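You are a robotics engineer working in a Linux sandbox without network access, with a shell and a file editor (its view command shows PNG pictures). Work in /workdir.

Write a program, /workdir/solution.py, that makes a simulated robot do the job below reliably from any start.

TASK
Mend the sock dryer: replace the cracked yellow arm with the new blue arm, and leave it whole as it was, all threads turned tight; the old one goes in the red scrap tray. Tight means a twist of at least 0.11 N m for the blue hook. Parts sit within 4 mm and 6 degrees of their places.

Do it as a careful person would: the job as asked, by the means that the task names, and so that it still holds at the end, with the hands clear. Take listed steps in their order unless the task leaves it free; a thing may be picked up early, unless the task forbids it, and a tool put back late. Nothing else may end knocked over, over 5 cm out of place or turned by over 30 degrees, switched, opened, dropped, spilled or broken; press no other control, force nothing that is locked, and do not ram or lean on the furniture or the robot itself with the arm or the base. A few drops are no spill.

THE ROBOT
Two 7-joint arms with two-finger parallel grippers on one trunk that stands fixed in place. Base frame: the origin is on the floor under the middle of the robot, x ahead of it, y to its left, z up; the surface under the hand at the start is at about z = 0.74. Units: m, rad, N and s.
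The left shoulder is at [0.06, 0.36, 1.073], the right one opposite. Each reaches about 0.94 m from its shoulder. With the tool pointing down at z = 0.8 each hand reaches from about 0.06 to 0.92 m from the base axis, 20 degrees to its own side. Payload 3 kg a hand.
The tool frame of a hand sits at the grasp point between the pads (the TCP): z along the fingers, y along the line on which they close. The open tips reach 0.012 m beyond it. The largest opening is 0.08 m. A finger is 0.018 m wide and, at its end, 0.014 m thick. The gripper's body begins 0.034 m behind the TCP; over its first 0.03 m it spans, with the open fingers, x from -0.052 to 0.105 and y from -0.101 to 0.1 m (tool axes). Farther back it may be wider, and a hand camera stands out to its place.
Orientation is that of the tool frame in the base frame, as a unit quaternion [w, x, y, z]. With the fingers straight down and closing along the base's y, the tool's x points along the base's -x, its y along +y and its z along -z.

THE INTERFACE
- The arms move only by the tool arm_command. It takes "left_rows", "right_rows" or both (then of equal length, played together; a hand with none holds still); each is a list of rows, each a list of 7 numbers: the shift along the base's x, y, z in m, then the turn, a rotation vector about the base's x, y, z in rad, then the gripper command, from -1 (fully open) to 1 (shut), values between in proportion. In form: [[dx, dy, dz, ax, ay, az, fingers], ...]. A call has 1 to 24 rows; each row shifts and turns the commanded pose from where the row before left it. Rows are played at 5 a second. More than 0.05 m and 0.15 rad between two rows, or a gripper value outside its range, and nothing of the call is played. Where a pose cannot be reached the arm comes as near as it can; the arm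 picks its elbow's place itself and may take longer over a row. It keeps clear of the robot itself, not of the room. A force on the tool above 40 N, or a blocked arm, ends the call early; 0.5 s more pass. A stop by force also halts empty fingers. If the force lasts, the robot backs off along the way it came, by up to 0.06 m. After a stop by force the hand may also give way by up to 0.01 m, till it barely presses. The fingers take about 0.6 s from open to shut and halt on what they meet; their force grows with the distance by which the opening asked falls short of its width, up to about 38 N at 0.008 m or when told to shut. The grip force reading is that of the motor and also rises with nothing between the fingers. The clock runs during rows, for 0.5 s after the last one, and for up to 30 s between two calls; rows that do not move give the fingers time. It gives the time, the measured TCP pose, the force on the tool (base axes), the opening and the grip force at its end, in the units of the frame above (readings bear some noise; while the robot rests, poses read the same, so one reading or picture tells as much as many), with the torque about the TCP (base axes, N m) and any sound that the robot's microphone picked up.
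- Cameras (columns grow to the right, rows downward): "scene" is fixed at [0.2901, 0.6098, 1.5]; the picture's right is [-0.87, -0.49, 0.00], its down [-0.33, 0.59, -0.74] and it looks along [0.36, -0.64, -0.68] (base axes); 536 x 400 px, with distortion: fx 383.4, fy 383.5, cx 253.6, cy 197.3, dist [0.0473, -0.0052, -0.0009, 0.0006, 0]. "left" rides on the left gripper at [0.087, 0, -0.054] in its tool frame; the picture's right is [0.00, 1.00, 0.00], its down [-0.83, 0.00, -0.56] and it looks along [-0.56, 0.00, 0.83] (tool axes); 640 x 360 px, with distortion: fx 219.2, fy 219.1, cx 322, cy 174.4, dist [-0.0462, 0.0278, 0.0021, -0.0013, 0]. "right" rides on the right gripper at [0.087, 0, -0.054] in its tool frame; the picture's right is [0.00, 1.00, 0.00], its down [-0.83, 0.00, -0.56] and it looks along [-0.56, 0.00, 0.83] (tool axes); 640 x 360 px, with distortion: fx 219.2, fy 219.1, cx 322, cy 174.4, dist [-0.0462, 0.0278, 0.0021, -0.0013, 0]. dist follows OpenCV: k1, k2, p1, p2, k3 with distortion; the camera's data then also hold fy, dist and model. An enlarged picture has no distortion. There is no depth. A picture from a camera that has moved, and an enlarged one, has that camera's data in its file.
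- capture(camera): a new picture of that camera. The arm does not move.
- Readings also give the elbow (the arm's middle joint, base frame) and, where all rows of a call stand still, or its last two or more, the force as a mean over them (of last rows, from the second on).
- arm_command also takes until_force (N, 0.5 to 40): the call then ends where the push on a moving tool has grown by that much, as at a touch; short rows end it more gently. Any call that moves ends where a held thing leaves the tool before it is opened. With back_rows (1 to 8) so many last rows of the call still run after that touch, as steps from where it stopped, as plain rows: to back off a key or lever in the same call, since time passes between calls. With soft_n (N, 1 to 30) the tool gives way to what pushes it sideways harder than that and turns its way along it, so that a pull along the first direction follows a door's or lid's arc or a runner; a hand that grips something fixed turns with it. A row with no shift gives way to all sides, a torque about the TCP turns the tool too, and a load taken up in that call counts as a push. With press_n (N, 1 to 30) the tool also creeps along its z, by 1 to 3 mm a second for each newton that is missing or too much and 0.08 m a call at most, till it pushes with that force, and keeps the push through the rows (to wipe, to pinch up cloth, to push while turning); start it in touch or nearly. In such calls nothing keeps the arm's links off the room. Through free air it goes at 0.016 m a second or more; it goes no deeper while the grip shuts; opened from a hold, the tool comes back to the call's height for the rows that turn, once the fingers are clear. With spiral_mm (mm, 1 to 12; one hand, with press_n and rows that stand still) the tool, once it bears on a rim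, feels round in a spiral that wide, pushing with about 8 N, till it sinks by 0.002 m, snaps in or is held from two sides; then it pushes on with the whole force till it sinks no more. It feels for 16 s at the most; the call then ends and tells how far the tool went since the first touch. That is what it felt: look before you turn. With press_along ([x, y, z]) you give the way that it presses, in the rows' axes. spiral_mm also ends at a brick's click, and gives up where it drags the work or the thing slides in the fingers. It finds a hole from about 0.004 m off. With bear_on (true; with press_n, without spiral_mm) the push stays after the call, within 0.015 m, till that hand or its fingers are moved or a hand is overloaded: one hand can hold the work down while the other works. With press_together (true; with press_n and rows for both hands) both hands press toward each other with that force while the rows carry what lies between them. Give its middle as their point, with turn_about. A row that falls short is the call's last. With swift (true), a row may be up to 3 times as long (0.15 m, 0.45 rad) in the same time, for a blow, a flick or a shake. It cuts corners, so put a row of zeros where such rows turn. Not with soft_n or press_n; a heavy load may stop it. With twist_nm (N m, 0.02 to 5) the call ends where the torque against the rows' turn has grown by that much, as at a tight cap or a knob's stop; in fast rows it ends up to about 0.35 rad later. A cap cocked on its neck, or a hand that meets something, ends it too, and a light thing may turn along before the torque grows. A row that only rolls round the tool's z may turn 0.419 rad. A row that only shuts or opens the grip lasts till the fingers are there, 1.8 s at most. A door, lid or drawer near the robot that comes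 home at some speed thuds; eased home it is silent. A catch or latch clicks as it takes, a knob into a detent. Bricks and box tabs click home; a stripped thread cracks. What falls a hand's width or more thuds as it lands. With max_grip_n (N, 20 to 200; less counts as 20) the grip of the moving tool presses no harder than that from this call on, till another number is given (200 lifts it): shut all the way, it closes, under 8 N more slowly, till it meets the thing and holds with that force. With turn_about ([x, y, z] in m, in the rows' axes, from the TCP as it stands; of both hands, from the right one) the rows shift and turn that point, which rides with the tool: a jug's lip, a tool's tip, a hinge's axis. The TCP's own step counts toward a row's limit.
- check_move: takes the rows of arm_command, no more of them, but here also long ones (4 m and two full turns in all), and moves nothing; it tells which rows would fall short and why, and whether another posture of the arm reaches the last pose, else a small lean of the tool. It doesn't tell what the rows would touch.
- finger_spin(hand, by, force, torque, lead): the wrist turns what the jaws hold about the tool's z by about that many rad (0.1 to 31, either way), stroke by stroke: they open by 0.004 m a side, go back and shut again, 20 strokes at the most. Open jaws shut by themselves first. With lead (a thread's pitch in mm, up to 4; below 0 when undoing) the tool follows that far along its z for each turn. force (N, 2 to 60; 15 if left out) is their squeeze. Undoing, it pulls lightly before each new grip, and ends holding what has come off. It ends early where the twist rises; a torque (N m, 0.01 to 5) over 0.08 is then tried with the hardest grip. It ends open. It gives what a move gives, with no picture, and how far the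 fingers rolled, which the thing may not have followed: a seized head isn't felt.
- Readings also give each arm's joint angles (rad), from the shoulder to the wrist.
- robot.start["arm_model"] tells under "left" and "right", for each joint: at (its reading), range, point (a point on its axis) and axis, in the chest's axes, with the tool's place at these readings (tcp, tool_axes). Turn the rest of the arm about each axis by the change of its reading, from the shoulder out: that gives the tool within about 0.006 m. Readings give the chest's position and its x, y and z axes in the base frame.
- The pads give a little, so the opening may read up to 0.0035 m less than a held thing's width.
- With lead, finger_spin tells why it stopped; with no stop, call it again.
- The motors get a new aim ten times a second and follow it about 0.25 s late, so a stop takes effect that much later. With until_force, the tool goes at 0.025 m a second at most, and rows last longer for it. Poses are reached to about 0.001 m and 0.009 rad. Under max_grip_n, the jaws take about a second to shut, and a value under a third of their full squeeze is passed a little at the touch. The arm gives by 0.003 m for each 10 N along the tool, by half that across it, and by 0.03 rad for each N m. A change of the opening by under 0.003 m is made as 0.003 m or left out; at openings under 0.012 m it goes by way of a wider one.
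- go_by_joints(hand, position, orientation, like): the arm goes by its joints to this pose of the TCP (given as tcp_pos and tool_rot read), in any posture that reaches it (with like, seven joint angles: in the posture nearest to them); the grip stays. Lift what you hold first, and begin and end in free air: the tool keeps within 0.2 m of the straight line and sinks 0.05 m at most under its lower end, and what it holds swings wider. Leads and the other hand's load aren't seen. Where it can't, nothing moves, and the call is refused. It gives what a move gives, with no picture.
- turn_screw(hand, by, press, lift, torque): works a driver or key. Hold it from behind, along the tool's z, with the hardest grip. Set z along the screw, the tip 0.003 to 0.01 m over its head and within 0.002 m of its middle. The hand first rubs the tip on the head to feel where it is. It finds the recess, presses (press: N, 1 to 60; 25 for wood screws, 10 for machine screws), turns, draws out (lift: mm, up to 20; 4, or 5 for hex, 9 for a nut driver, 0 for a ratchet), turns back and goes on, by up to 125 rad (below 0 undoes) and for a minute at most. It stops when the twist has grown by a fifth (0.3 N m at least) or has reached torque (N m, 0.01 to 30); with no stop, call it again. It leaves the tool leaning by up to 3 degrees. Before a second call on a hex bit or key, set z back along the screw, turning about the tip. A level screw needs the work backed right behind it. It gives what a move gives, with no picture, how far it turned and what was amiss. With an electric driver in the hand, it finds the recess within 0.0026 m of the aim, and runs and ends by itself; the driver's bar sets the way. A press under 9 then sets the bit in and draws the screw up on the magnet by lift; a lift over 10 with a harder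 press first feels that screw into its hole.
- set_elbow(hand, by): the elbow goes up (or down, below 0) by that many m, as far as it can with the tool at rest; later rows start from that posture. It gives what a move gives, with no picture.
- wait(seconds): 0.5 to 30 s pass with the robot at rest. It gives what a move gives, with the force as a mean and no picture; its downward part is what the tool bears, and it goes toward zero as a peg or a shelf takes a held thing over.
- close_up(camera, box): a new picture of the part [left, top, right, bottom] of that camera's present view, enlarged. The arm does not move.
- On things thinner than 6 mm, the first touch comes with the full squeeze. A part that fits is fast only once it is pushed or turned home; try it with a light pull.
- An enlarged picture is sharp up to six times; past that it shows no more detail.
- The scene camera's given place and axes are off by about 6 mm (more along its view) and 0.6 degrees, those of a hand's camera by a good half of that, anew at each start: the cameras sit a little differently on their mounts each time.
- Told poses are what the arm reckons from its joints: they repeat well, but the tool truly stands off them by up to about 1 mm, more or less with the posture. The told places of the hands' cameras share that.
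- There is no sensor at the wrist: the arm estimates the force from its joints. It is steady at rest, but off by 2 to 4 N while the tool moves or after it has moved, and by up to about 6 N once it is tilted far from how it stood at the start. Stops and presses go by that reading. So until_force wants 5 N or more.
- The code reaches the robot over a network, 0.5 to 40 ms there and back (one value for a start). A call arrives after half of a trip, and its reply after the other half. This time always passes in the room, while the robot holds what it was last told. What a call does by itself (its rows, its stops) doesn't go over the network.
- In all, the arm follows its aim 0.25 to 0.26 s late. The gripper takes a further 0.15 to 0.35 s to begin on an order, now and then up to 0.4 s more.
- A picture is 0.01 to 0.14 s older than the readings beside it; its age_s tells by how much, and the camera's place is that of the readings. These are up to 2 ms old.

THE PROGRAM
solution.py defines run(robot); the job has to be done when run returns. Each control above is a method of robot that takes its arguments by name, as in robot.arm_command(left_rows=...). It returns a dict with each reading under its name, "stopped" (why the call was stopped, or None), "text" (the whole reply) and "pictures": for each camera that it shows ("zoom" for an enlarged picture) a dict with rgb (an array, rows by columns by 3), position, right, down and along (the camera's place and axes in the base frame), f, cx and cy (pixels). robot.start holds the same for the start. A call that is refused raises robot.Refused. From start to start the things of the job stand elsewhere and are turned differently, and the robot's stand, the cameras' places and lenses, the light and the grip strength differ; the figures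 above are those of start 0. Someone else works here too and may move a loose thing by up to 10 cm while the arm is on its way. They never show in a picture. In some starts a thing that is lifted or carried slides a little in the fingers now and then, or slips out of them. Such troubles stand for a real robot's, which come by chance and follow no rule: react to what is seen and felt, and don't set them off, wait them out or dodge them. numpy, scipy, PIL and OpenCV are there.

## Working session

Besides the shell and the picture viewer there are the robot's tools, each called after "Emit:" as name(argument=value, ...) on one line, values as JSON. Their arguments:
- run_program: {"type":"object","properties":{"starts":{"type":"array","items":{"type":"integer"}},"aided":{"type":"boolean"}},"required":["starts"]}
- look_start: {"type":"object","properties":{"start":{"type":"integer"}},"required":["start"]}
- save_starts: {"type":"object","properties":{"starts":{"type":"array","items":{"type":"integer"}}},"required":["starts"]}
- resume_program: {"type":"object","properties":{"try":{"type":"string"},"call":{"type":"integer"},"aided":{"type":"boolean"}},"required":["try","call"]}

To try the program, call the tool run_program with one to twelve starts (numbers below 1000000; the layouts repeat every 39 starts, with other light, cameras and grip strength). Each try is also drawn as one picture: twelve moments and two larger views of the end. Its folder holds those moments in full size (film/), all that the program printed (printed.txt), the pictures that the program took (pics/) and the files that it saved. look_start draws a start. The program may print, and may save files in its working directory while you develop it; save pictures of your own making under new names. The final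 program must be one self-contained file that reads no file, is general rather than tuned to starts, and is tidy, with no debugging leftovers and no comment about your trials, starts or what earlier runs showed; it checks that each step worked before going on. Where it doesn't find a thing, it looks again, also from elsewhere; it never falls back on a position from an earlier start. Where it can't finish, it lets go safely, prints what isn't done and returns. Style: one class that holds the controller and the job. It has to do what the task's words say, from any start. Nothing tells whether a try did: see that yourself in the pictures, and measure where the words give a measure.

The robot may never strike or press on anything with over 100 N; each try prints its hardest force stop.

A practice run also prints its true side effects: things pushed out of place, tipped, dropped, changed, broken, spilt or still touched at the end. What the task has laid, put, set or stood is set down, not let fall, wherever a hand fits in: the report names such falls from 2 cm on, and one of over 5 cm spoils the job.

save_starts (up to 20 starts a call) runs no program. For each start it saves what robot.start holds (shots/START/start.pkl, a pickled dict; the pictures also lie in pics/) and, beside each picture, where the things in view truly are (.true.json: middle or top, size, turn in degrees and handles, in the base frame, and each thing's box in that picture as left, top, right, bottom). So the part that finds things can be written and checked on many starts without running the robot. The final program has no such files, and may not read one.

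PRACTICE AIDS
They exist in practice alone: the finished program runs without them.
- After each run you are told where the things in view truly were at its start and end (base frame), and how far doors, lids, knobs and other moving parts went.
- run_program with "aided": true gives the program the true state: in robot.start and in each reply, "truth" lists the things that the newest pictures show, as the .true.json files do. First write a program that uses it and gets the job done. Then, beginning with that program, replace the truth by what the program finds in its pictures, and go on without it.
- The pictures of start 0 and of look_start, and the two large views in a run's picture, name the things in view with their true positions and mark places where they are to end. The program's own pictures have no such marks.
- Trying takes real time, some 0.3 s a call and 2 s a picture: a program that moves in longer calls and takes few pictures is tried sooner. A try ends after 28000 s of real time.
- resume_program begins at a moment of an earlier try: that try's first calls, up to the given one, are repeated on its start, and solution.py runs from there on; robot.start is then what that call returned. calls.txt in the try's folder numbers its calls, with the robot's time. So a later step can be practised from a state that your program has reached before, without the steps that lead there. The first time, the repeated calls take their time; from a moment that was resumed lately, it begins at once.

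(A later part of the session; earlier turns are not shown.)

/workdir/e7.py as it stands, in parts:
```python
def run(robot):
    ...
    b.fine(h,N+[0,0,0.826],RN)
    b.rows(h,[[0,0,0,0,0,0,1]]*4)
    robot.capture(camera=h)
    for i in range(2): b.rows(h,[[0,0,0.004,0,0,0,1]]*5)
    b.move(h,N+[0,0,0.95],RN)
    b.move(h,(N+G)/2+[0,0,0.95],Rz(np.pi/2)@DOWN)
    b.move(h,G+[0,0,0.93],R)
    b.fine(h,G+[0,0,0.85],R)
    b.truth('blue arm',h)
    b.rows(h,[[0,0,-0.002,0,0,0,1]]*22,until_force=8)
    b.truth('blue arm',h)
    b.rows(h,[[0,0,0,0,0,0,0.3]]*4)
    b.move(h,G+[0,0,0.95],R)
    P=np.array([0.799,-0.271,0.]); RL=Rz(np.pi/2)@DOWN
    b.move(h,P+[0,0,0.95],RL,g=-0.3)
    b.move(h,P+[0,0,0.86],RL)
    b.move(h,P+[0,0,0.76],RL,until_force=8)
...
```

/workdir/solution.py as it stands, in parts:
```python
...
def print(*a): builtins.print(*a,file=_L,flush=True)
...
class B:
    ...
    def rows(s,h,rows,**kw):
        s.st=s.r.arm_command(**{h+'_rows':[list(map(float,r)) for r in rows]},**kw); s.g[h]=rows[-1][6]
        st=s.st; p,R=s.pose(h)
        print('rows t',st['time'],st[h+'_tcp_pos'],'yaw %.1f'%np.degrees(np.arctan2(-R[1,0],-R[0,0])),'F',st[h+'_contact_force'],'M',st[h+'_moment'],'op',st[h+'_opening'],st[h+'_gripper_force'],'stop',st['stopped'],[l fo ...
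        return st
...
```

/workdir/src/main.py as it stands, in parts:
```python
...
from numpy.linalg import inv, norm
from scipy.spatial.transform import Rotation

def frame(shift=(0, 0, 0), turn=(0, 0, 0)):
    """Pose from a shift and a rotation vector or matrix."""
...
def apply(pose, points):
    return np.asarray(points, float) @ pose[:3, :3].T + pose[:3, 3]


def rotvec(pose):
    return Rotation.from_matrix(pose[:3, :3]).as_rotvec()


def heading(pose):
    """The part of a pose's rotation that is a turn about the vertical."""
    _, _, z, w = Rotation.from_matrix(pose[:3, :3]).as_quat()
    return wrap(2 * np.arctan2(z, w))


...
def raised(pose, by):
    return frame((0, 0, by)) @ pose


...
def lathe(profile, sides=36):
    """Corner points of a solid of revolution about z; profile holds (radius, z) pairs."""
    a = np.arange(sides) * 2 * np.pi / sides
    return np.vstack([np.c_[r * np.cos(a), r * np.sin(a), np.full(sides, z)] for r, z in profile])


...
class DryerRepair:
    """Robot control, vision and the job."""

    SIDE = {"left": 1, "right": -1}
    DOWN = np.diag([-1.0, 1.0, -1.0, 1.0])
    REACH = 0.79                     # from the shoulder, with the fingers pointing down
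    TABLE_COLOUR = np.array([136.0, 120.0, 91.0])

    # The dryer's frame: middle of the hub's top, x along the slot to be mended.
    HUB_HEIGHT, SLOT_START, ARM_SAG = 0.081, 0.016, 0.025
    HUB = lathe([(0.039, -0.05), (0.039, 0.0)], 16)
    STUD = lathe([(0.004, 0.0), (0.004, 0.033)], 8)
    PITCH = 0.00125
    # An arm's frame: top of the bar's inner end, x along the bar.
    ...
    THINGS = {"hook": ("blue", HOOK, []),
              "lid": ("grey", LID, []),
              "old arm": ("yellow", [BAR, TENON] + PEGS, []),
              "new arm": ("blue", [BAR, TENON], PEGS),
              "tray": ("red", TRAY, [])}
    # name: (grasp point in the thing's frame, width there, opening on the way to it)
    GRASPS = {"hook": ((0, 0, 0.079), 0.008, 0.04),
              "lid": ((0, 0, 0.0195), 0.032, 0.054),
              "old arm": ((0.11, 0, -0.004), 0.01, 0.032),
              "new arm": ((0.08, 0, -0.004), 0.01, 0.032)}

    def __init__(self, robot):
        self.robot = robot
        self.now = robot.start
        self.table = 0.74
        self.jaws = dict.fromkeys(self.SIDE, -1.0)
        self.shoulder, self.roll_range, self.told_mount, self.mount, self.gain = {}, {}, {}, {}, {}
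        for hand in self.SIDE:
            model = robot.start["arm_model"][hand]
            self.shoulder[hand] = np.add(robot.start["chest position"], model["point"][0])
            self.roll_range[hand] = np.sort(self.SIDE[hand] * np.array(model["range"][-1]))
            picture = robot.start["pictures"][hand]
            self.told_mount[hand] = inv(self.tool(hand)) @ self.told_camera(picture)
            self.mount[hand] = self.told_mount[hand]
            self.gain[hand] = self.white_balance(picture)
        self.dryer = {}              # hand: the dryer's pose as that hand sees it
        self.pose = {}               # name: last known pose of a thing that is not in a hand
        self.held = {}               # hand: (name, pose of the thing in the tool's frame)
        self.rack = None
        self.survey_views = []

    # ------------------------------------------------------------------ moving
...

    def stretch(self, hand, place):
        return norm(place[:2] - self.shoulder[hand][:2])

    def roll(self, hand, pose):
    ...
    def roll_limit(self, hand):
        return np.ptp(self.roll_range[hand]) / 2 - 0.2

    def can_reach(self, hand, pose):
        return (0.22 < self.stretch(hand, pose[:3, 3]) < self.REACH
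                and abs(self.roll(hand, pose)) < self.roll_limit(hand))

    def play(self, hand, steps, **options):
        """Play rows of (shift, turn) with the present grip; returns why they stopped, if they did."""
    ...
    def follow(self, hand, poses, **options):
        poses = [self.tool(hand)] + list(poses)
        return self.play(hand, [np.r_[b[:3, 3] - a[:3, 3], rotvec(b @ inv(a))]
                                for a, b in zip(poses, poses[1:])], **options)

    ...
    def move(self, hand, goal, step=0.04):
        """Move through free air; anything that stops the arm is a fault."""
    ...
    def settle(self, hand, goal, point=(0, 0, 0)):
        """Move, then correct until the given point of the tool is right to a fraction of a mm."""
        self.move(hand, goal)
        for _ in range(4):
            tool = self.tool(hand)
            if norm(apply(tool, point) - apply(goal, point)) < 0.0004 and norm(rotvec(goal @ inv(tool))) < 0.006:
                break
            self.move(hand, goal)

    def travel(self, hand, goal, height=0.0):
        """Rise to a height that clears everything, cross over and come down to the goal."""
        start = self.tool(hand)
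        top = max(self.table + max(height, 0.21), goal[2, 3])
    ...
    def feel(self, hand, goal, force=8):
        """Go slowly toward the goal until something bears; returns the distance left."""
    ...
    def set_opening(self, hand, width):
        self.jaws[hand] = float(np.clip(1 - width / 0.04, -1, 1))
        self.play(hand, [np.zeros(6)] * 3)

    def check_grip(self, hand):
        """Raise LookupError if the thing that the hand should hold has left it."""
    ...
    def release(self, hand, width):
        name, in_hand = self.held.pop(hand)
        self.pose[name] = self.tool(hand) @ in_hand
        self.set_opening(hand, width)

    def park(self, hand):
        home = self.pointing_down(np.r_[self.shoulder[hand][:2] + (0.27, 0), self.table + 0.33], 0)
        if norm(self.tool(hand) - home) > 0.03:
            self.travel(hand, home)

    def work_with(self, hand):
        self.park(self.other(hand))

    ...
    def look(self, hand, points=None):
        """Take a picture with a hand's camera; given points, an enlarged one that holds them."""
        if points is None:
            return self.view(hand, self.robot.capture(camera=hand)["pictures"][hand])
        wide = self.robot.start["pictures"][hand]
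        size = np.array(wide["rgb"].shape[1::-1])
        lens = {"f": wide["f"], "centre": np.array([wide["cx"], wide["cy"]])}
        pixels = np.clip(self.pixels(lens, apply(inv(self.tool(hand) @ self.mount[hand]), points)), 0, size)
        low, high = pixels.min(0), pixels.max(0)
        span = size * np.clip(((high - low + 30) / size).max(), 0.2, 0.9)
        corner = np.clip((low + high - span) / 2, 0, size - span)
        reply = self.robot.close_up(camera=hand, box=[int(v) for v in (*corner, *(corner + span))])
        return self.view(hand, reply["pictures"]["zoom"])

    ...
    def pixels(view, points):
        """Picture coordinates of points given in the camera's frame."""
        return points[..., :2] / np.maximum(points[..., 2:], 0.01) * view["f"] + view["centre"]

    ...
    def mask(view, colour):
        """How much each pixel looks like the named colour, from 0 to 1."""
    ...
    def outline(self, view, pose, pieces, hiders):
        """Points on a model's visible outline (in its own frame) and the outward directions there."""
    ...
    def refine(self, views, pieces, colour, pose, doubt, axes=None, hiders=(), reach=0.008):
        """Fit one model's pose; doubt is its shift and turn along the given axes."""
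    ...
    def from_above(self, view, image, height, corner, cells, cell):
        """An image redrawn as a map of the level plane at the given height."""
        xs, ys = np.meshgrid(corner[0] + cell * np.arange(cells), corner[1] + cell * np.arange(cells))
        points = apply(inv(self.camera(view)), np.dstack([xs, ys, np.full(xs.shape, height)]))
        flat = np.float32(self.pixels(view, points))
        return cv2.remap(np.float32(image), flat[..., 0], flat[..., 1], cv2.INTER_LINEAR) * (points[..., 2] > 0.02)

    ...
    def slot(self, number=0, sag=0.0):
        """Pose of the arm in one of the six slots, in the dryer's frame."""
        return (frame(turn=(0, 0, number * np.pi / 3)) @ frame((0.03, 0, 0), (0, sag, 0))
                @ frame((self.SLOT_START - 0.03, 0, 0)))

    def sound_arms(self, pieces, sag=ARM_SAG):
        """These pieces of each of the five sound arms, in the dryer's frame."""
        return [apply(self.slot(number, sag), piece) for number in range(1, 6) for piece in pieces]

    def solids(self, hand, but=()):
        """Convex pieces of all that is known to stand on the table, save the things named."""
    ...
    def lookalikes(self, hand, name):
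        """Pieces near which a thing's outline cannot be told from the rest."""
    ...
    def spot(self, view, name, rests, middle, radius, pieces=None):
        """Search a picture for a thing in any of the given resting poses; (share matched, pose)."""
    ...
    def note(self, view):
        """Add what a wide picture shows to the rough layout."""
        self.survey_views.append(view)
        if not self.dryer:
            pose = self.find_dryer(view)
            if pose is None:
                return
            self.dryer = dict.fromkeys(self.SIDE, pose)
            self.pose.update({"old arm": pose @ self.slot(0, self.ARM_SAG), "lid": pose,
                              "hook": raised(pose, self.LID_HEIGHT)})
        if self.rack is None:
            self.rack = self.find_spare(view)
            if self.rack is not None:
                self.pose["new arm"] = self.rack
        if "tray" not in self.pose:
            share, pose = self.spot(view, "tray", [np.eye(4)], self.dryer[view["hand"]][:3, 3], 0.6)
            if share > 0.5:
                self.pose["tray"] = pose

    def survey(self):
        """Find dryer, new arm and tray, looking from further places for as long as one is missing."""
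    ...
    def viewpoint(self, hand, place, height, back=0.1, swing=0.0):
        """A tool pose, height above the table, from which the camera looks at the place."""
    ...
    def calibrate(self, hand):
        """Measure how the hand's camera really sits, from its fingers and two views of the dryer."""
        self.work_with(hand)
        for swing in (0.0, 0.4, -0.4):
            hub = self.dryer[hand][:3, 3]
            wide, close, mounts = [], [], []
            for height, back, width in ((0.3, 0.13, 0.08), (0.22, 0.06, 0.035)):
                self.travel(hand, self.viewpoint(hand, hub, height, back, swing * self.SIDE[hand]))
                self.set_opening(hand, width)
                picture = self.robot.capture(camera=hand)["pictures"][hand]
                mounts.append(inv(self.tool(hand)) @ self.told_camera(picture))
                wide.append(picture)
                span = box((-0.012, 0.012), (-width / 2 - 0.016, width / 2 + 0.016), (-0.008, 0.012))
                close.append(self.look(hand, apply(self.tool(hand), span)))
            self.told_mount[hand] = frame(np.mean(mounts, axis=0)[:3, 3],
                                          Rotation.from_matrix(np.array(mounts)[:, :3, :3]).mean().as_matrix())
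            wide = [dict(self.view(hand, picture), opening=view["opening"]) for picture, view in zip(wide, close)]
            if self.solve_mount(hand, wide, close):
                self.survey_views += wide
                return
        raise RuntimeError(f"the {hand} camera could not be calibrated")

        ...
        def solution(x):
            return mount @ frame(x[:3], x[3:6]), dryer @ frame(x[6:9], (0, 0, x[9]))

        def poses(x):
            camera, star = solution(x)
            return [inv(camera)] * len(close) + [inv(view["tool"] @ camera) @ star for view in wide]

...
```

View /workdir/m.png

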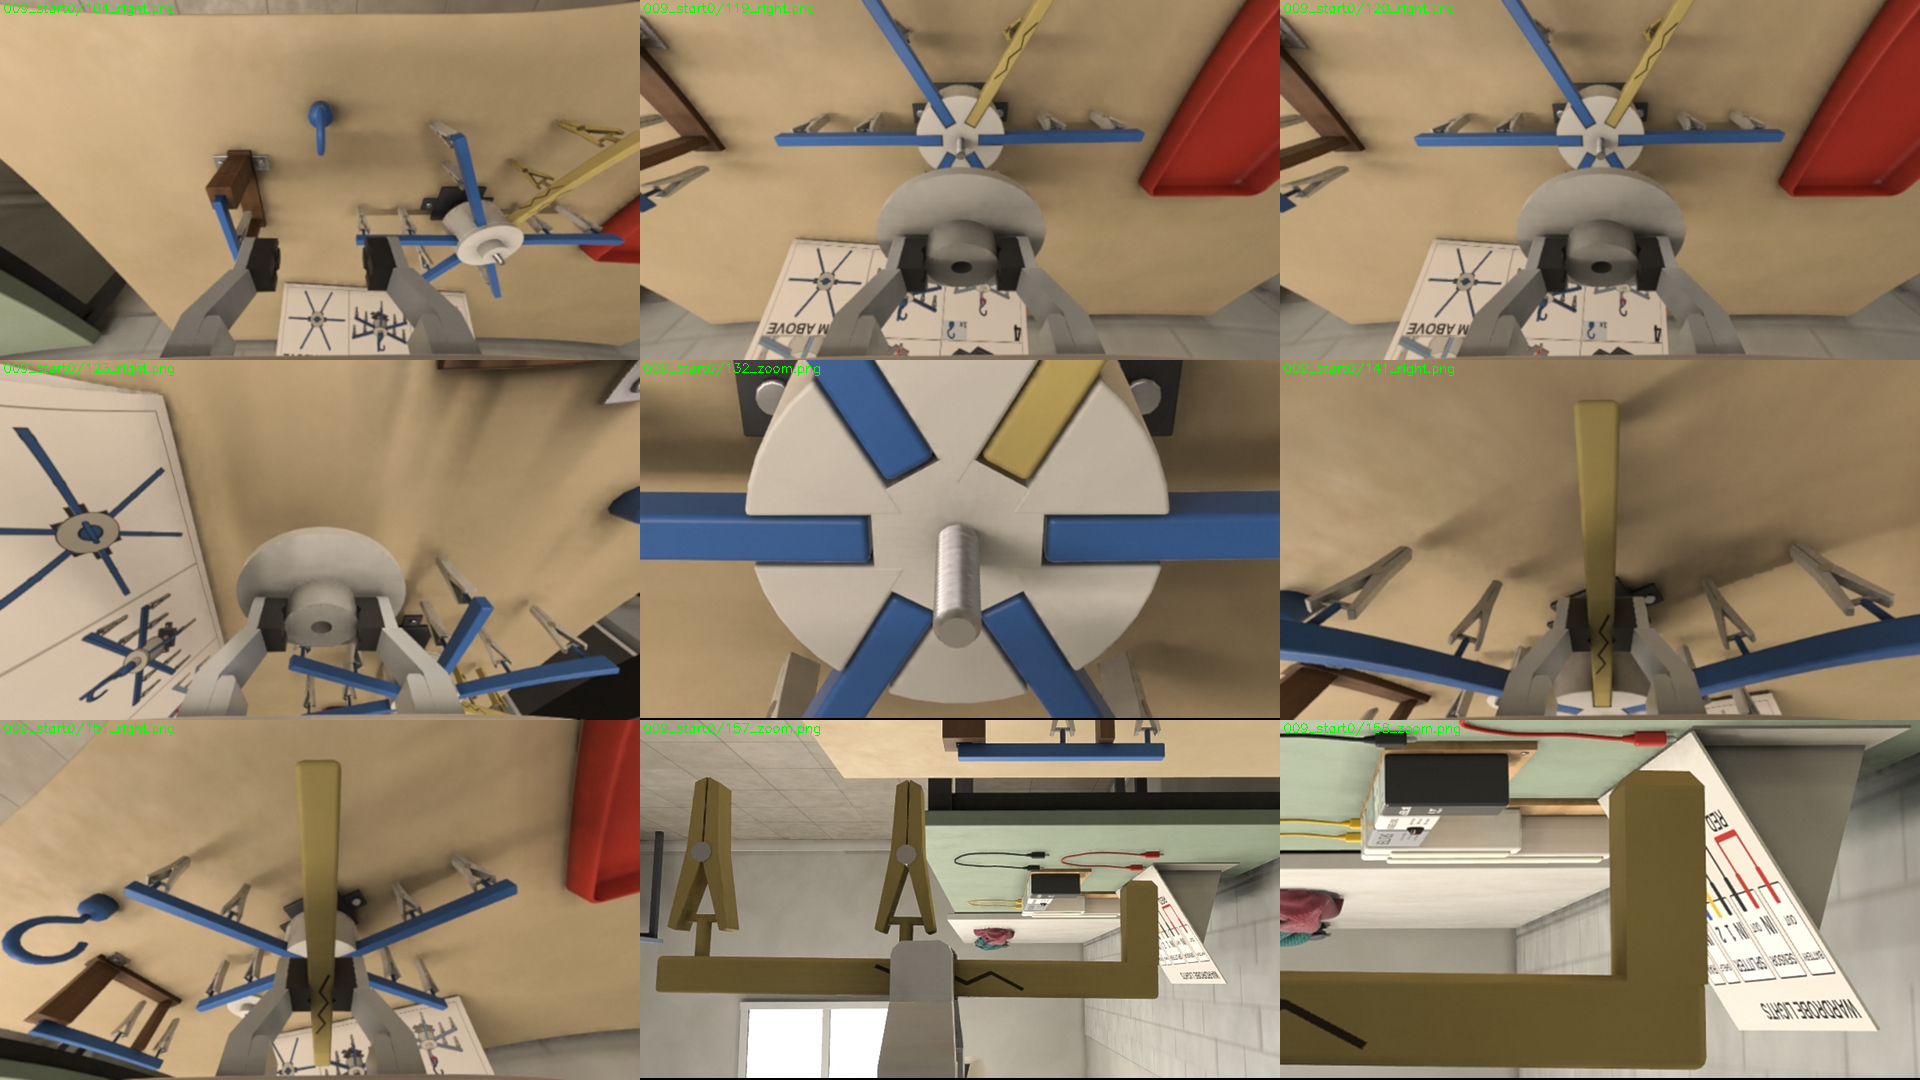

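```bash
cd /workdir && python3 - <<'EOF'
s=open('src/main.py').read()
s=s.replace('from scipy.spatial.transform import Rotation','from scipy.spatial import cKDTree\nfrom scipy.spatial.transform import Rotation')
s=s.replace('"new arm": ((0.08, 0, -0.004), 0.01, 0.032)}','"new arm": ((0.077, 0, -0.004), 0.01, 0.032)}')
s=s.replace('''        self.survey_views = []
''','''        self.hook_seat = None        # the tight hook's pose in the dryer's frame
        self.hook_turn = 0.0         # how far the hook had to be turned to come off
        self.done = []
''')
s=s.replace('''        self.survey_views.append(view)
''','')
s=s.replace('''                self.survey_views += wide
''','')
s=s.replace('''    def stretch(self, hand, place):
        return norm(place[:2] - self.shoulder[hand][:2])
''','''    def stretch(self, hand, pose):
        """How far out the wrist is at this tool pose."""
        return norm(apply(pose, (0, 0, -0.1))[:2] - self.shoulder[hand][:2])
''')
s=s.replace('''        return (0.22 < self.stretch(hand, pose[:3, 3]) < self.REACH
                and abs(self.roll(hand, pose)) < self.roll_limit(hand))''','''        return 0.22 < self.stretch(hand, pose) < self.REACH and abs(self.roll(hand, pose)) < self.roll_limit(hand)''')
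s=s.replace('''        self.move(hand, goal)
        for _ in range(4):
            tool = self.tool(hand)
            if norm(apply(tool, point) - apply(goal, point)) < 0.0004 and norm(rotvec(goal @ inv(tool))) < 0.006:
                break
            self.move(hand, goal)
''','''        self.move(hand, goal)
        for _ in range(5):
            tool = self.tool(hand)
            turn = rotvec(goal @ inv(tool))
            miss = apply(goal, point) - apply(tool, point)
            if norm(miss) < 0.0004 and norm(turn) < 0.01:
                break
            self.play(hand, [0.6 * np.r_[goal[:3, 3] - tool[:3, 3], turn] if norm(turn) >= 0.01
                             else 0.6 * np.r_[miss, 0, 0, 0]])
''')
s=s.replace('''    def can_reach(''','''    def can_reach(''')
s=s.replace('REACH = 0.79 ','REACH = 0.795')
s+='''
    def measure_dryer(self, hand):
        """Refine the dryer's pose from where the hand now is; the arm's own errors then cancel."""
        dryer = self.dryer[hand]
        view = self.look(hand, apply(dryer, lathe([(0.075, 0)], 8)))
        hiders = [apply(dryer, self.STUD)] + [
            apply(pose, piece) for name, pose in self.everything().items() for piece in self.pieces(name)]
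        pose, share = self.refine([view], self.sound_arms([self.BAR]), "blue", dryer,
                                  (0.002, 0.002, 0.0007, 0.002, 0.002, 0.005), hiders=hiders, reach=0.003)
        if share > 0.5:
            self.dryer[hand] = pose

    def pieces(self, name):
        return self.THINGS[name][1] + self.THINGS[name][2]

    def everything(self):
        """The poses of all loose things, those in the hands included."""
        return dict(self.pose, **{name: self.tool(hand) @ in_hand for hand, (name, in_hand) in self.held.items()})

    def examine(self, hand, name, pose, doubt, axes=None):
        """Refine a thing's pose in an enlarged picture; (pose, share of its outline matched)."""
        colour, pieces, _ = self.THINGS[name]
        view = self.look(hand, apply(pose, np.vstack(pieces)))
        return self.refine([view], pieces, colour, pose, doubt, axes, self.lookalikes(hand, name))

    def locate(self, hand, name):
        """Look for a thing round its last known place, from further places if need be."""
        last = self.pose[name]
        centre = np.mean([piece.mean(0) for piece in self.THINGS[name][1]], axis=0)
        rests = [frame((0, 0, last[2, 3] - self.table), (0, 0, -heading(last))) @ frame(turn=last[:3, :3])]
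        for height, back, swing, radius in ((0.25, 0.05, 0, 0.13), (0.3, 0.1, 0.7, 0.2), (0.36, 0.15, -0.7, 0.4)):
            self.travel(hand, self.viewpoint(hand, apply(last, centre), height, back, swing))
            share, pose = self.spot(self.look(hand), name, rests, apply(last, centre), radius)
            if share > 0.5:
                if name == "lid":
                    pose[:3, :3] = last[:3, :3]
                self.pose[name] = pose
                return
        raise RuntimeError(f"the {name} was not found")

    def obstacles(self, hand, but=()):
        """Points that cover the tops of all that stands on the table."""
        cell, corner = 0.005, self.dryer[hand][:2, 3] - 0.75
        tops = np.zeros((300, 300), np.float32)
        for piece in sorted(self.solids(hand, but), key=lambda piece: piece[:, 2].max()):
            corners = ((piece[:, :2] - corner) / cell).round().astype(np.int32)
            cv2.fillConvexPoly(tops, cv2.convexHull(corners), float(piece[:, 2].max()))
        rows, columns = np.nonzero(tops)
        return np.c_[corner + cell * np.c_[columns, rows], tops[rows, columns]]

    @staticmethod
    def fits(tool, opening, obstacles):
        """Whether the gripper can come to this pose along its fingers without touching anything."""
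        x, y, z = apply(inv(tool), obstacles).T
        body = (x > -0.058) & (x < 0.111) & (abs(y) < 0.107) & (z < -0.03)
        fingers = (abs(x) < 0.014) & (abs(abs(y) - opening / 2 - 0.01) < 0.016) & (z < 0.014)
        return not (body | fingers).any()

    def bare_table(self, view, middle, cells, cell=0.005):
        """Places round the middle, and how far the bare table extends round each."""
        corner = middle[:2] - cell * (cells // 2)
        bare = self.from_above(view, self.mask(view, "table") * view["seen"], self.table, corner, cells, cell)
        bare = cv2.medianBlur(np.uint8(bare > 0.5), 3)
        room = cv2.distanceTransform(np.pad(bare, 1), cv2.DIST_L2, 5)[1:-1, 1:-1] * cell
        return corner + cell * np.mgrid[:cells, :cells][::-1].reshape(2, -1).T, room.ravel()

    def free_spot(self, hand):
        """A place near the dryer, well within reach and clear of everything, where a part can wait."""
        hub = self.dryer[hand][:3, 3]
        for back, swing in ((0.3, 0.0), (0.2, 0.5), (0.2, -0.5)):
            self.travel(hand, self.viewpoint(hand, hub, 0.38, back, swing))
            places, room = self.bare_table(self.look(hand), hub, 201)
            stretch = norm(places - self.shoulder[hand][:2], axis=1)
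            usable = (room > 0.055) & (stretch > 0.35) & (stretch < self.REACH - 0.1)
            places, room = places[usable], room[usable]
            gap = cKDTree(self.obstacles(hand)[:, :2]).query(places)[0]
            score = np.minimum(room, 0.1) + np.minimum(gap, 0.15) - 0.1 * norm(places - hub[:2], axis=1)
            if len(places) and gap[score.argmax()] > 0.08:
                return np.r_[places[score.argmax()], self.table]
        raise RuntimeError("there is no free place on the table")

    # ------------------------------------------------------------------ handling parts

    def grasp(self, hand, name, goal=None):
        """The best tool pose for taking a thing where it is and, if given, bringing it to the goal."""
        point, _, opening = self.GRASPS[name]
        turns = {"lid": np.arange(24) * np.pi / 12, "hook": (0, np.pi)}.get(name, (np.pi,))
        places = [self.pose[name]] + ([] if goal is None else [goal])
        obstacles = self.obstacles(hand, [name])
        choices = [[place @ frame(point, (0, 0, turn)) @ self.DOWN for place in places] for turn in turns]
        choices = [tools for tools in choices
                   if all(self.can_reach(hand, tool) for tool in tools) and self.fits(tools[0], opening, obstacles)]
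        if not choices:
            raise RuntimeError(f"the {hand} hand cannot get at the {name}")
        return min(choices, key=lambda tools: max(abs(self.roll(hand, tool)) for tool in tools))[0]

    def pick_up(self, hand, name, goal=None, look=True):
        """Close the hand on a thing, after a last look at it from just above."""
        _, width, opening = self.GRASPS[name]
        self.set_opening(hand, opening)
        self.travel(hand, raised(self.grasp(hand, name, goal), 0.055))
        if look:
            pose, share = self.examine(hand, name, self.pose[name], (0.004, 0.004, 0.0007, 0.005, 0.005, 0.08))
            if share < 0.5:
                raise LookupError(f"the {name} is not where it was")
            self.pose[name] = pose
        grasp = self.grasp(hand, name, goal)
        self.settle(hand, raised(grasp, 0.03))
        if self.feel(hand, grasp) > 0.004:
            raise LookupError(f"something is in the way to the {name}")
        self.settle(hand, grasp)
        self.set_opening(hand, 0)
        if abs(self.opening(hand) - (width - 0.001)) > 0.003:
            self.set_opening(hand, opening)
            raise LookupError(f"the fingers missed the {name}")
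        self.held[hand] = (name, inv(self.tool(hand)) @ self.pose.pop(name))

    def draw_out(self, hand, height):
        """Lift the held thing straight off its seat."""
        if self.feel(hand, raised(self.tool(hand), height), 15) > 0.005:
            raise LookupError(f"the {self.held[hand][0]} does not come off")

    def measure_grip(self, hand):
        """See how the held thing sits between the fingers."""
        name, in_hand = self.held[hand]
        tool = self.tool(hand)
        pose, share = self.examine(hand, name, tool @ in_hand, (0.003, 0.0005, 0.003, 0.005, 0.05, 0.005), tool)
        if share > 0.4:
            self.held[hand] = (name, inv(tool) @ pose)

    def holding(self, hand, pose):
        """The tool pose that puts the held thing at this pose."""
        return pose @ inv(self.held[hand][1])

    def set_down(self, hand, pose):
        """Lower the held thing until it bears at this pose."""
        self.move(hand, self.holding(hand, raised(pose, 0.015)), 0.02)
        if not 0.001 < self.feel(hand, self.holding(hand, raised(pose, -0.008)), 5) < 0.016:
            raise LookupError(f"the {self.held[hand][0]} does not bear where it should")

    def let_go(self, hand):
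        """Open the hand and take it straight up."""
        self.release(hand, self.GRASPS[self.held[hand][0]][2])
        self.move(hand, raised(self.tool(hand), 0.05), 0.02)

    def put_aside(self, hand, place):
        """Stand the held thing on the table, at this place if it is still free."""
        name = self.held[hand][0]
        for _ in range(3):
            obstacles = self.obstacles(hand)
            yaw = heading(self.tool(hand) @ self.held[hand][1])
            turns = sorted(np.arange(-12, 12) * np.pi / 12, key=lambda turn: abs(self.roll(
                hand, self.holding(hand, frame(place, (0, 0, yaw + turn))))))
            for turn in turns:
                pose = frame(place, (0, 0, yaw + turn))
                tool = self.holding(hand, pose)
                if self.can_reach(hand, tool) and self.fits(tool, self.GRASPS[name][2], obstacles):
                    self.travel(hand, raised(tool, self.table + 0.21 - tool[2, 3]))
                    places, room = self.bare_table(self.look(hand), place, 41)
                    if room[len(room) // 2] > 0.03:
                        self.measure_grip(hand)
                        self.set_down(hand, pose)
                        self.let_go(hand)
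                        return
                    break
            place = self.free_spot(hand)
        raise RuntimeError(f"there is no place to put the {name}")

    def let_in(self, hand, seat, depth, slack):
        """Bring the held thing over its seat (in the dryer's frame) and lower it by depth into it."""
        name = self.held[hand][0]

        def tool(lift):
            return self.holding(hand, raised(self.dryer[hand] @ seat, lift))

        def short_by():
            return self.tool(hand)[2, 3] - tool(0)[2, 3]

        self.travel(hand, tool(depth + 0.06))
        self.measure_grip(hand)
        self.move(hand, tool(depth + 0.025), 0.02)
        self.measure_dryer(hand)
        self.settle(hand, tool(depth + 0.004), self.held[hand][1][:3, 3])
        self.feel(hand, raised(self.tool(hand), -short_by() - 0.002), 6)
        if short_by() > slack:
            self.play(hand, [np.zeros(6)] * 6, press_n=8, spiral_mm=3)
            self.check_grip(hand)
        if short_by() > slack:
            self.move(hand, tool(depth + 0.025), 0.01)
            raise LookupError(f"the {name} did not go into its seat")

    # ------------------------------------------------------------------ the thread

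    def turn_hook(self, hand, angle, rate, **options):
        """Turn the held hook about the vertical, rising or sinking with its thread."""
        rows = int(np.ceil(abs(angle) / rate))
        step = np.array([0, 0, self.PITCH / (2 * np.pi), 0, 0, 1]) * angle / rows
        stopped = self.play(hand, [step] * rows, **options)
        self.check_grip(hand)
        return stopped

    def stroke(self, hand, way):
        """The angle of the next stroke in this direction that the wrist has room for."""
        roll = way * self.roll(hand, self.tool(hand))
        return way * min(np.pi, max(np.pi / 2 - roll, 0.6), self.roll_limit(hand) - roll)

    def regrip(self, hand, way):
        """Open wide, swing half a turn against the way of the strokes and grip the hook again."""
        name, in_hand = self.held[hand]
        self.release(hand, 0.08)
        if self.play(hand, [np.array([0, 0, 0, 0, 0, -way * np.pi / 8])] * 8):
            raise LookupError("the fingers touched the hook")
        self.set_opening(hand, 0)
        self.held[hand] = (name, frame(turn=(0, 0, np.pi)) @ in_hand)
        del self.pose[name]
        self.check_grip(hand)

    def is_fast(self, hand):
        """Try the held thing with a light pull."""
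        before = self.tool(hand)[2, 3]
        self.play(hand, [np.array([0, 0, 0.0015, 0, 0, 0])] * 2)
        if self.tool(hand)[2, 3] - before > 0.0018:
            return False
        self.play(hand, [np.array([0, 0, -0.0015, 0, 0, 0])] * 2)
        return True

    def unscrew(self, hand):
        """Turn the held hook until it comes off."""
        for _ in range(30):
            angle = self.stroke(hand, 1)
            if self.turn_hook(hand, angle, 0.25):
                raise LookupError("the hook could not be turned")
            self.hook_turn += angle
            if not self.is_fast(hand):
                return
            self.regrip(hand, 1)
        raise RuntimeError("the hook does not come off")

    def screw_on(self, hand):
        """Turn the held hook down its thread until it is tight."""
        turned = -self.stroke(hand, -1)
        self.turn_hook(hand, -turned, 0.2, press_n=4)
        while turned < self.hook_turn + 3 * np.pi:
            self.regrip(hand, -1)
            angle = -self.stroke(hand, -1)
            swift = np.clip(self.hook_turn - np.pi - 0.3 - turned, 0, angle)
            turned += angle
            if swift and self.turn_hook(hand, -swift, 0.25, twist_nm=0.3):
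                break
            if angle > swift and self.turn_hook(hand, swift - angle, 0.07, twist_nm=0.28):
                break
        else:
            raise LookupError("the hook's thread did not take")
        for _ in range(12):
            self.play(hand, [np.zeros(6)] * 3)
            if self.now[hand + "_moment"][2] > 0.33:
                return
            self.turn_hook(hand, -0.04, 0.02)
        raise LookupError("the hook did not come tight")

    # ------------------------------------------------------------------ the job

    def nearer_hand(self):
        return min(self.SIDE, key=lambda hand: self.stretch(hand, self.dryer[hand]))

    def take_off_hook(self):
        hand = self.nearer_hand()
        self.work_with(hand)
        place = self.free_spot(hand)
        self.pose["hook"] = raised(self.dryer[hand], self.LID_HEIGHT)
        self.locate(hand, "hook")
        self.pick_up(hand, "hook")
        self.hook_seat = frame((0, 0, self.LID_HEIGHT),
                               (0, 0, heading(inv(self.dryer[hand]) @ self.everything()["hook"])))
        self.unscrew(hand)
        self.draw_out(hand, 0.02)
        self.put_aside(hand, place)

    def take_off_lid(self):
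        hand = self.nearer_hand()
        self.work_with(hand)
        place = self.free_spot(hand)
        self.pose["lid"] = self.dryer[hand]
        self.pick_up(hand, "lid", look=False)
        self.draw_out(hand, 0.04)
        self.put_aside(hand, place)

    def scrap_old_arm(self):
        hand = min(self.SIDE, key=lambda hand: self.stretch(hand, self.pose["tray"]))
        self.work_with(hand)
        self.locate(hand, "tray")
        self.pose["old arm"] = self.dryer[hand] @ self.slot(0, self.ARM_SAG)
        self.pick_up(hand, "old arm")
        self.draw_out(hand, 0.045)
        self.lay_in_tray(hand)

    def lay_in_tray(self, hand):
        """Stand the held arm in the tray on its tenon and inner peg, then let it down onto its side."""
        standing = frame((0.02, 0.048, self.TRAY_FLOOR), (0, -0.41, 0)) @ frame((-0.079, 0, 0.07))

        def foot():
            choices = [self.pose["tray"] @ frame(turn=(0, 0, turn)) for turn in (0, np.pi)]
            choices = [pose for pose in choices if self.can_reach(hand, self.holding(hand, pose @ standing))]
            if not choices:
                raise RuntimeError("the tray is out of reach")
            return min(choices, key=lambda pose: abs(self.roll(hand, self.holding(hand, pose @ standing))))

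        self.travel(hand, self.holding(hand, raised(foot() @ standing, 0.1)))
        pose, share = self.spot(self.look(hand), "tray", [np.eye(4)], self.pose["tray"][:3, 3], 0.13)
        if share < 0.4:
            self.locate(hand, "tray")
        else:
            self.pose["tray"] = pose
        tray = foot()
        self.travel(hand, self.holding(hand, raised(tray @ standing, 0.1)))
        self.measure_grip(hand)
        self.set_down(hand, tray @ standing)
        self.release(hand, 0.028)
        start = inv(tray) @ self.tool(hand)
        radius = start[2, 3] - self.TRAY_FLOOR
        path = []
        for angle in np.radians(np.arange(4, 91, 4)):
            lean = frame(turn=(0, -0.41 * max(0.0, 1 - angle / 0.8), 0))
            place = (start[0, 3], start[1, 3] + 0.014 - (radius + 0.01) * np.sin(angle) - 0.005 * np.cos(angle) - 0.005,
                     self.TRAY_FLOOR + max(radius * np.cos(angle), 0.015))
            path.append(tray @ frame(place) @ lean @ frame(turn=(0, 0, np.pi)) @ self.DOWN)
        path += [path[-1] @ frame((0, -0.001 * k, 0)) for k in range(1, 6)]
        self.follow(hand, path, until_force=12)
        self.move(hand, raised(self.tool(hand), 0.08), 0.015)
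        self.pose["old arm"] = (tray @ frame((0, 0.048, self.TRAY_FLOOR + 0.005), (np.pi / 2, 0, 0))
                                @ frame((0, -0.048, -self.TRAY_FLOOR)) @ standing)

    def fit_new_arm(self):
        hand = min(self.SIDE, key=lambda hand: self.stretch(hand, self.pose["new arm"]))
        self.work_with(hand)
        self.pick_up(hand, "new arm", self.dryer[hand] @ self.slot())
        self.draw_out(hand, 0.045)
        self.let_in(hand, self.slot(), 0.038, 0.002)
        self.let_go(hand)

    def put_on_lid(self):
        hand = self.nearer_hand()
        self.work_with(hand)
        self.locate(hand, "lid")
        self.pick_up(hand, "lid", self.dryer[hand])
        self.let_in(hand, np.eye(4), 0.033, 0.002)
        self.let_go(hand)

    def put_on_hook(self):
        hand = self.nearer_hand()
        self.work_with(hand)
        seat = self.hook_seat @ frame((0, 0, 0.005), (0, 0, 0.2))
        self.locate(hand, "hook")
        self.pick_up(hand, "hook", self.dryer[hand] @ seat)
        self.let_in(hand, seat, 0.01, 0.003)
        self.screw_on(hand)
        self.let_go(hand)

    def run(self):
        self.survey()
        for hand in sorted(self.SIDE, key=lambda hand: hand == self.nearer_hand()):
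            self.calibrate(hand)
        for step in (self.take_off_hook, self.take_off_lid, self.scrap_old_arm,
                     self.fit_new_arm, self.put_on_lid, self.put_on_hook):
            step()
        for hand in self.SIDE:
            self.park(hand)


def run(robot):
    DryerRepair(robot).run()
'''
open('src/main.py','w').write(s)
EOF
cat > dev.py <<'EOF'


# ======== development hooks (never part of the final file) ========
import functools, time, pickle, traceback
_LOG = open('log.txt', 'w')
_depth = [0]
_J = [None]
def L(*a):
    t = _J[0].now['time'] if _J[0] else 0
    print(f"{t:6.1f} #{_N[0]:<4}" + '  ' * _depth[0], *a, file=_LOG, flush=True)
_N = [0]
def P(T):
    if T is None: return 'None'
    return f"[{T[0,3]*1e3:.1f} {T[1,3]*1e3:.1f} {T[2,3]*1e3:.1f} | {' '.join('%.1f'%v for v in Rotation.from_matrix(T[:3,:3]).as_euler('ZYX',degrees=True))}]"
def F(x):
    if isinstance(x, np.ndarray) and x.shape == (4, 4): return P(x)
    if isinstance(x, np.ndarray): return str(x.round(4)) if x.size < 13 else f'arr{x.shape}'
    if isinstance(x, (float, np.floating)): return f'{x:.4f}'
    if isinstance(x, dict): return 'view'
    if isinstance(x, (tuple, list)): return '(' + ', '.join(F(v) for v in x) + ')' if len(x) < 7 else f'list{len(x)}'
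    return str(x)
def _state(j, hand):
    n = j.now
    return f"tcp {P(j.tool(hand) @ j.DOWN)} F{n[hand+'_contact_force']} M{n[hand+'_moment']} op {n[hand+'_opening']}"
def _trace(name, state=False, args=True, head=True):
    f = getattr(DryerRepair, name)
    @functools.wraps(f)
    def g(self, *a, **k):
        desc = name + '(' + (', '.join(F(v) for v in a) if args else '') + ')'
        if head: L('>', desc)
        _depth[0] += head
        try: r = f(self, *a, **k)
        except Exception as e:
            _depth[0] -= head; L('!', name, repr(e)); raise
        _depth[0] -= head
        if r is not None or state or not head:
            L('<', name if head else desc, '=', F(r), _state(self, a[0]) if state else '')
        return r
    setattr(DryerRepair, name, g)
for n in STEPS + 'survey calibrate locate free_spot pick_up put_aside let_in unscrew screw_on lay_in_tray'.split(): _trace(n)
for n in 'feel settle turn_hook is_fast regrip release'.split(): _trace(n, state=True, head=False)
for n in ['spot']: _trace(n, args=False, head=False)
_trace('examine', args=False, head=False)
def _after(name, fn):
    f = getattr(DryerRepair, name)
    def g(self, *a, **k):
        pre = (dict(self.dryer), dict(self.held))
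        r = f(self, *a, **k); fn(self, pre, *a); return r
    setattr(DryerRepair, name, g)
_after('solve_mount', lambda j, pre, h, *a: L('mount', h, P(inv(j.told_mount[h]) @ j.mount[h]), 'dryer', P(j.dryer[h])))
_after('measure_dryer', lambda j, pre, h: L('dryer', P(j.dryer[h]), 'change', P(inv(pre[0][h]) @ j.dryer[h])))
_after('measure_grip', lambda j, pre, h: L('grip change(tool frame)', P(j.held[h][1] @ inv(pre[1][h][1])), 'now', P(j.tool(h) @ j.held[h][1])))
_fit = DryerRepair.fit
_K = [0]
def _fit2(self, models, poses, doubt, reach=0.008):
    x, shares = _fit(self, models, poses, doubt, reach)
    if DRAW:
        for (view, pieces, colour, hiders), pose, sh in zip(models, poses(x), shares):
            im = np.clip(view['rgb'], 0, 255).astype(np.uint8).copy()
            pts, nrm = self.outline(view, pose, pieces, hiders)
            for u in self.pixels(view, apply(pose, pts)):
                cv2.circle(im, tuple(int(v) for v in u * 8), 7, (0, 255, 0), -1, cv2.LINE_AA, 3)
            cv2.putText(im, f'{sh:.2f}', (5, 350), 0, 0.6, (255, 0, 0), 2)
            cv2.imwrite(f'fit_{_N[0]:03d}_{_K[0]:03d}.jpg', im[..., ::-1]); _K[0] += 1
    return x, shares
DryerRepair.fit = _fit2
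class _Spy:
    def __init__(s, r): s._r = r; s.start = r.start; s.Refused = r.Refused; s.last = {}
    def __getattr__(s, n):
        f = getattr(s._r, n)
        def g(**k):
            _N[0] += 1
            r = f(**k)
            if r.get('stopped'): L('STOP', r['stopped'])
            extra = [l for l in r['text'].split('\n') if l and not l.startswith(('left_', 'right_', 'time', 'chest', 'right joints', 'left joints'))]
            if extra and n not in ('capture', 'close_up'): L('TEXT', extra)
            if n in ('capture', 'close_up') and r.get('truth'):
                tr = r['truth'] if isinstance(r['truth'], list) else r['truth']['things']
                for t in tr:
                    if 'centre' not in t: continue
                    key = t['name']; val = (t['centre'], t['yaw'], t.get('tilt'))
                    old = s.last.setdefault(key, [])
                    if val not in (old if key == 'blue arm' else old[-1:]):
                        old.append(val); L('   TRUTH', key, *val)
            return r
        return g
def run(robot):
    t0 = time.process_time()
    j = _J[0] = DryerRepair(_Spy(robot))
    try: j.run()
    except Exception as e:
        L(traceback.format_exc()); print('CRASH', repr(e))
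    L('cpu', time.process_time() - t0)
EOF
cat > dev.sh <<'EOF'
#!/bin/bash
# usage: dev.sh [DRAW]
{ cat src/main.py; echo; echo "DRAW=${1:-0}"; echo "STEPS='take_off_hook take_off_lid scrap_old_arm fit_new_arm put_on_lid put_on_hook'.split()"; cat dev.py; [ -n "$2" ] && cat $2; } > solution.py
python3 -m pyflakes src/main.py 2>/dev/null; python3 -c "import ast;ast.parse(open('solution.py').read())"
EOF
cat > final.sh <<'EOF'
#!/bin/bash
cp src/main.py solution.py
EOF
chmod +x dev.sh final.sh; ./dev.sh 1
```

```text
(no output)
```

```bash
cd /workdir && python3 - <<'EOF'
s=open('src/main.py').read()
s=s.replace('"old arm": ((0.11, 0, -0.004)','"old arm": ((0.114, 0, -0.004)')
s=s.replace('standing = frame((0.02, 0.048, self.TRAY_FLOOR)','standing = frame((0.02, 0.05, self.TRAY_FLOOR)')
s=s.replace('''            place = (start[0, 3], start[1, 3] + 0.014 - (radius + 0.01) * np.sin(angle) - 0.005 * np.cos(angle) - 0.005,
''','''            place = (start[0, 3], start[1, 3] + 0.009 - (radius + 0.008) * np.sin(angle),
''')
s=s.replace('''frame((0, -0.001 * k, 0)) for k in range(1, 6)]''','''frame((0, 0.001 * k, 0)) for k in range(1, 4)]''')
s=s.replace('''(tray @ frame((0, 0.048, self.TRAY_FLOOR + 0.005), (np.pi / 2, 0, 0))
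                                @ frame((0, -0.048, -self.TRAY_FLOOR)) @ standing)''','''(tray @ frame((0, 0.045, self.TRAY_FLOOR + 0.005), (np.pi / 2, 0, 0))
                                @ frame((0, -0.05, -self.TRAY_FLOOR)) @ standing)''')
open('src/main.py','w').write(s)
EOF
./dev.sh 1
```

```text
(no output)
```

Emit:
run_program(starts=[0], aided=true)

```text
start 0: the program ran to its end; ended at 151 s after 96 calls; force stops 0; side effects: dryer hook is still touched; picture: runs/015_start0/film.png
truly, at the start (base frame, m): blue arm middle [0.68, -0.145, 0.785], turned -90.0 degrees; blue arm middle [0.762, -0.097, 0.785], turned -30.0 degrees; blue arm middle [0.762, -0.003, 0.785], turned 30.0 degrees; blue arm middle [0.68, 0.044, 0.785], turned 90.0 degrees; blue arm middle [0.673, -0.38, 0.797], turned 0.0 degrees; blue arm middle [0.598, -0.097, 0.785], turned -150.0 degrees; hub lid middle [0.68, -0.05, 0.83], turned -90.0 degrees; blue hook middle [0.68, -0.05, 0.882], turned -90.0 degrees; cracked yellow arm middle [0.598, -0.003, 0.785], turned 150.0 degrees; scrap tray top [0.68, 0.29, 0.744], turned -90.0 degrees; red scrap tray middle [0.68, 0.29, 0.755], turned -90.0 degrees
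truly, at the end (base frame, m): blue arm middle [0.68, -0.145, 0.785], turned -90.0 degrees; blue arm middle [0.762, -0.097, 0.785], turned -30.0 degrees; blue arm middle [0.762, -0.003, 0.785], turned 30.0 degrees; blue arm middle [0.68, 0.044, 0.785], turned 90.0 degrees; blue arm middle [0.673, -0.38, 0.797], turned 0.0 degrees; blue arm middle [0.598, -0.097, 0.785], turned -150.0 degrees; hub lid middle [0.68, -0.05, 0.83], turned -90.0 degrees; blue hook middle [0.466, -0.273, 0.787], turned -130.0 degrees; cracked yellow arm middle [0.598, -0.003, 0.785], turned 150.0 degrees; scrap tray top [0.68, 0.29, 0.744], turned -90.0 degrees
CRASH LookupError('the hook slipped out of the right hand')
```

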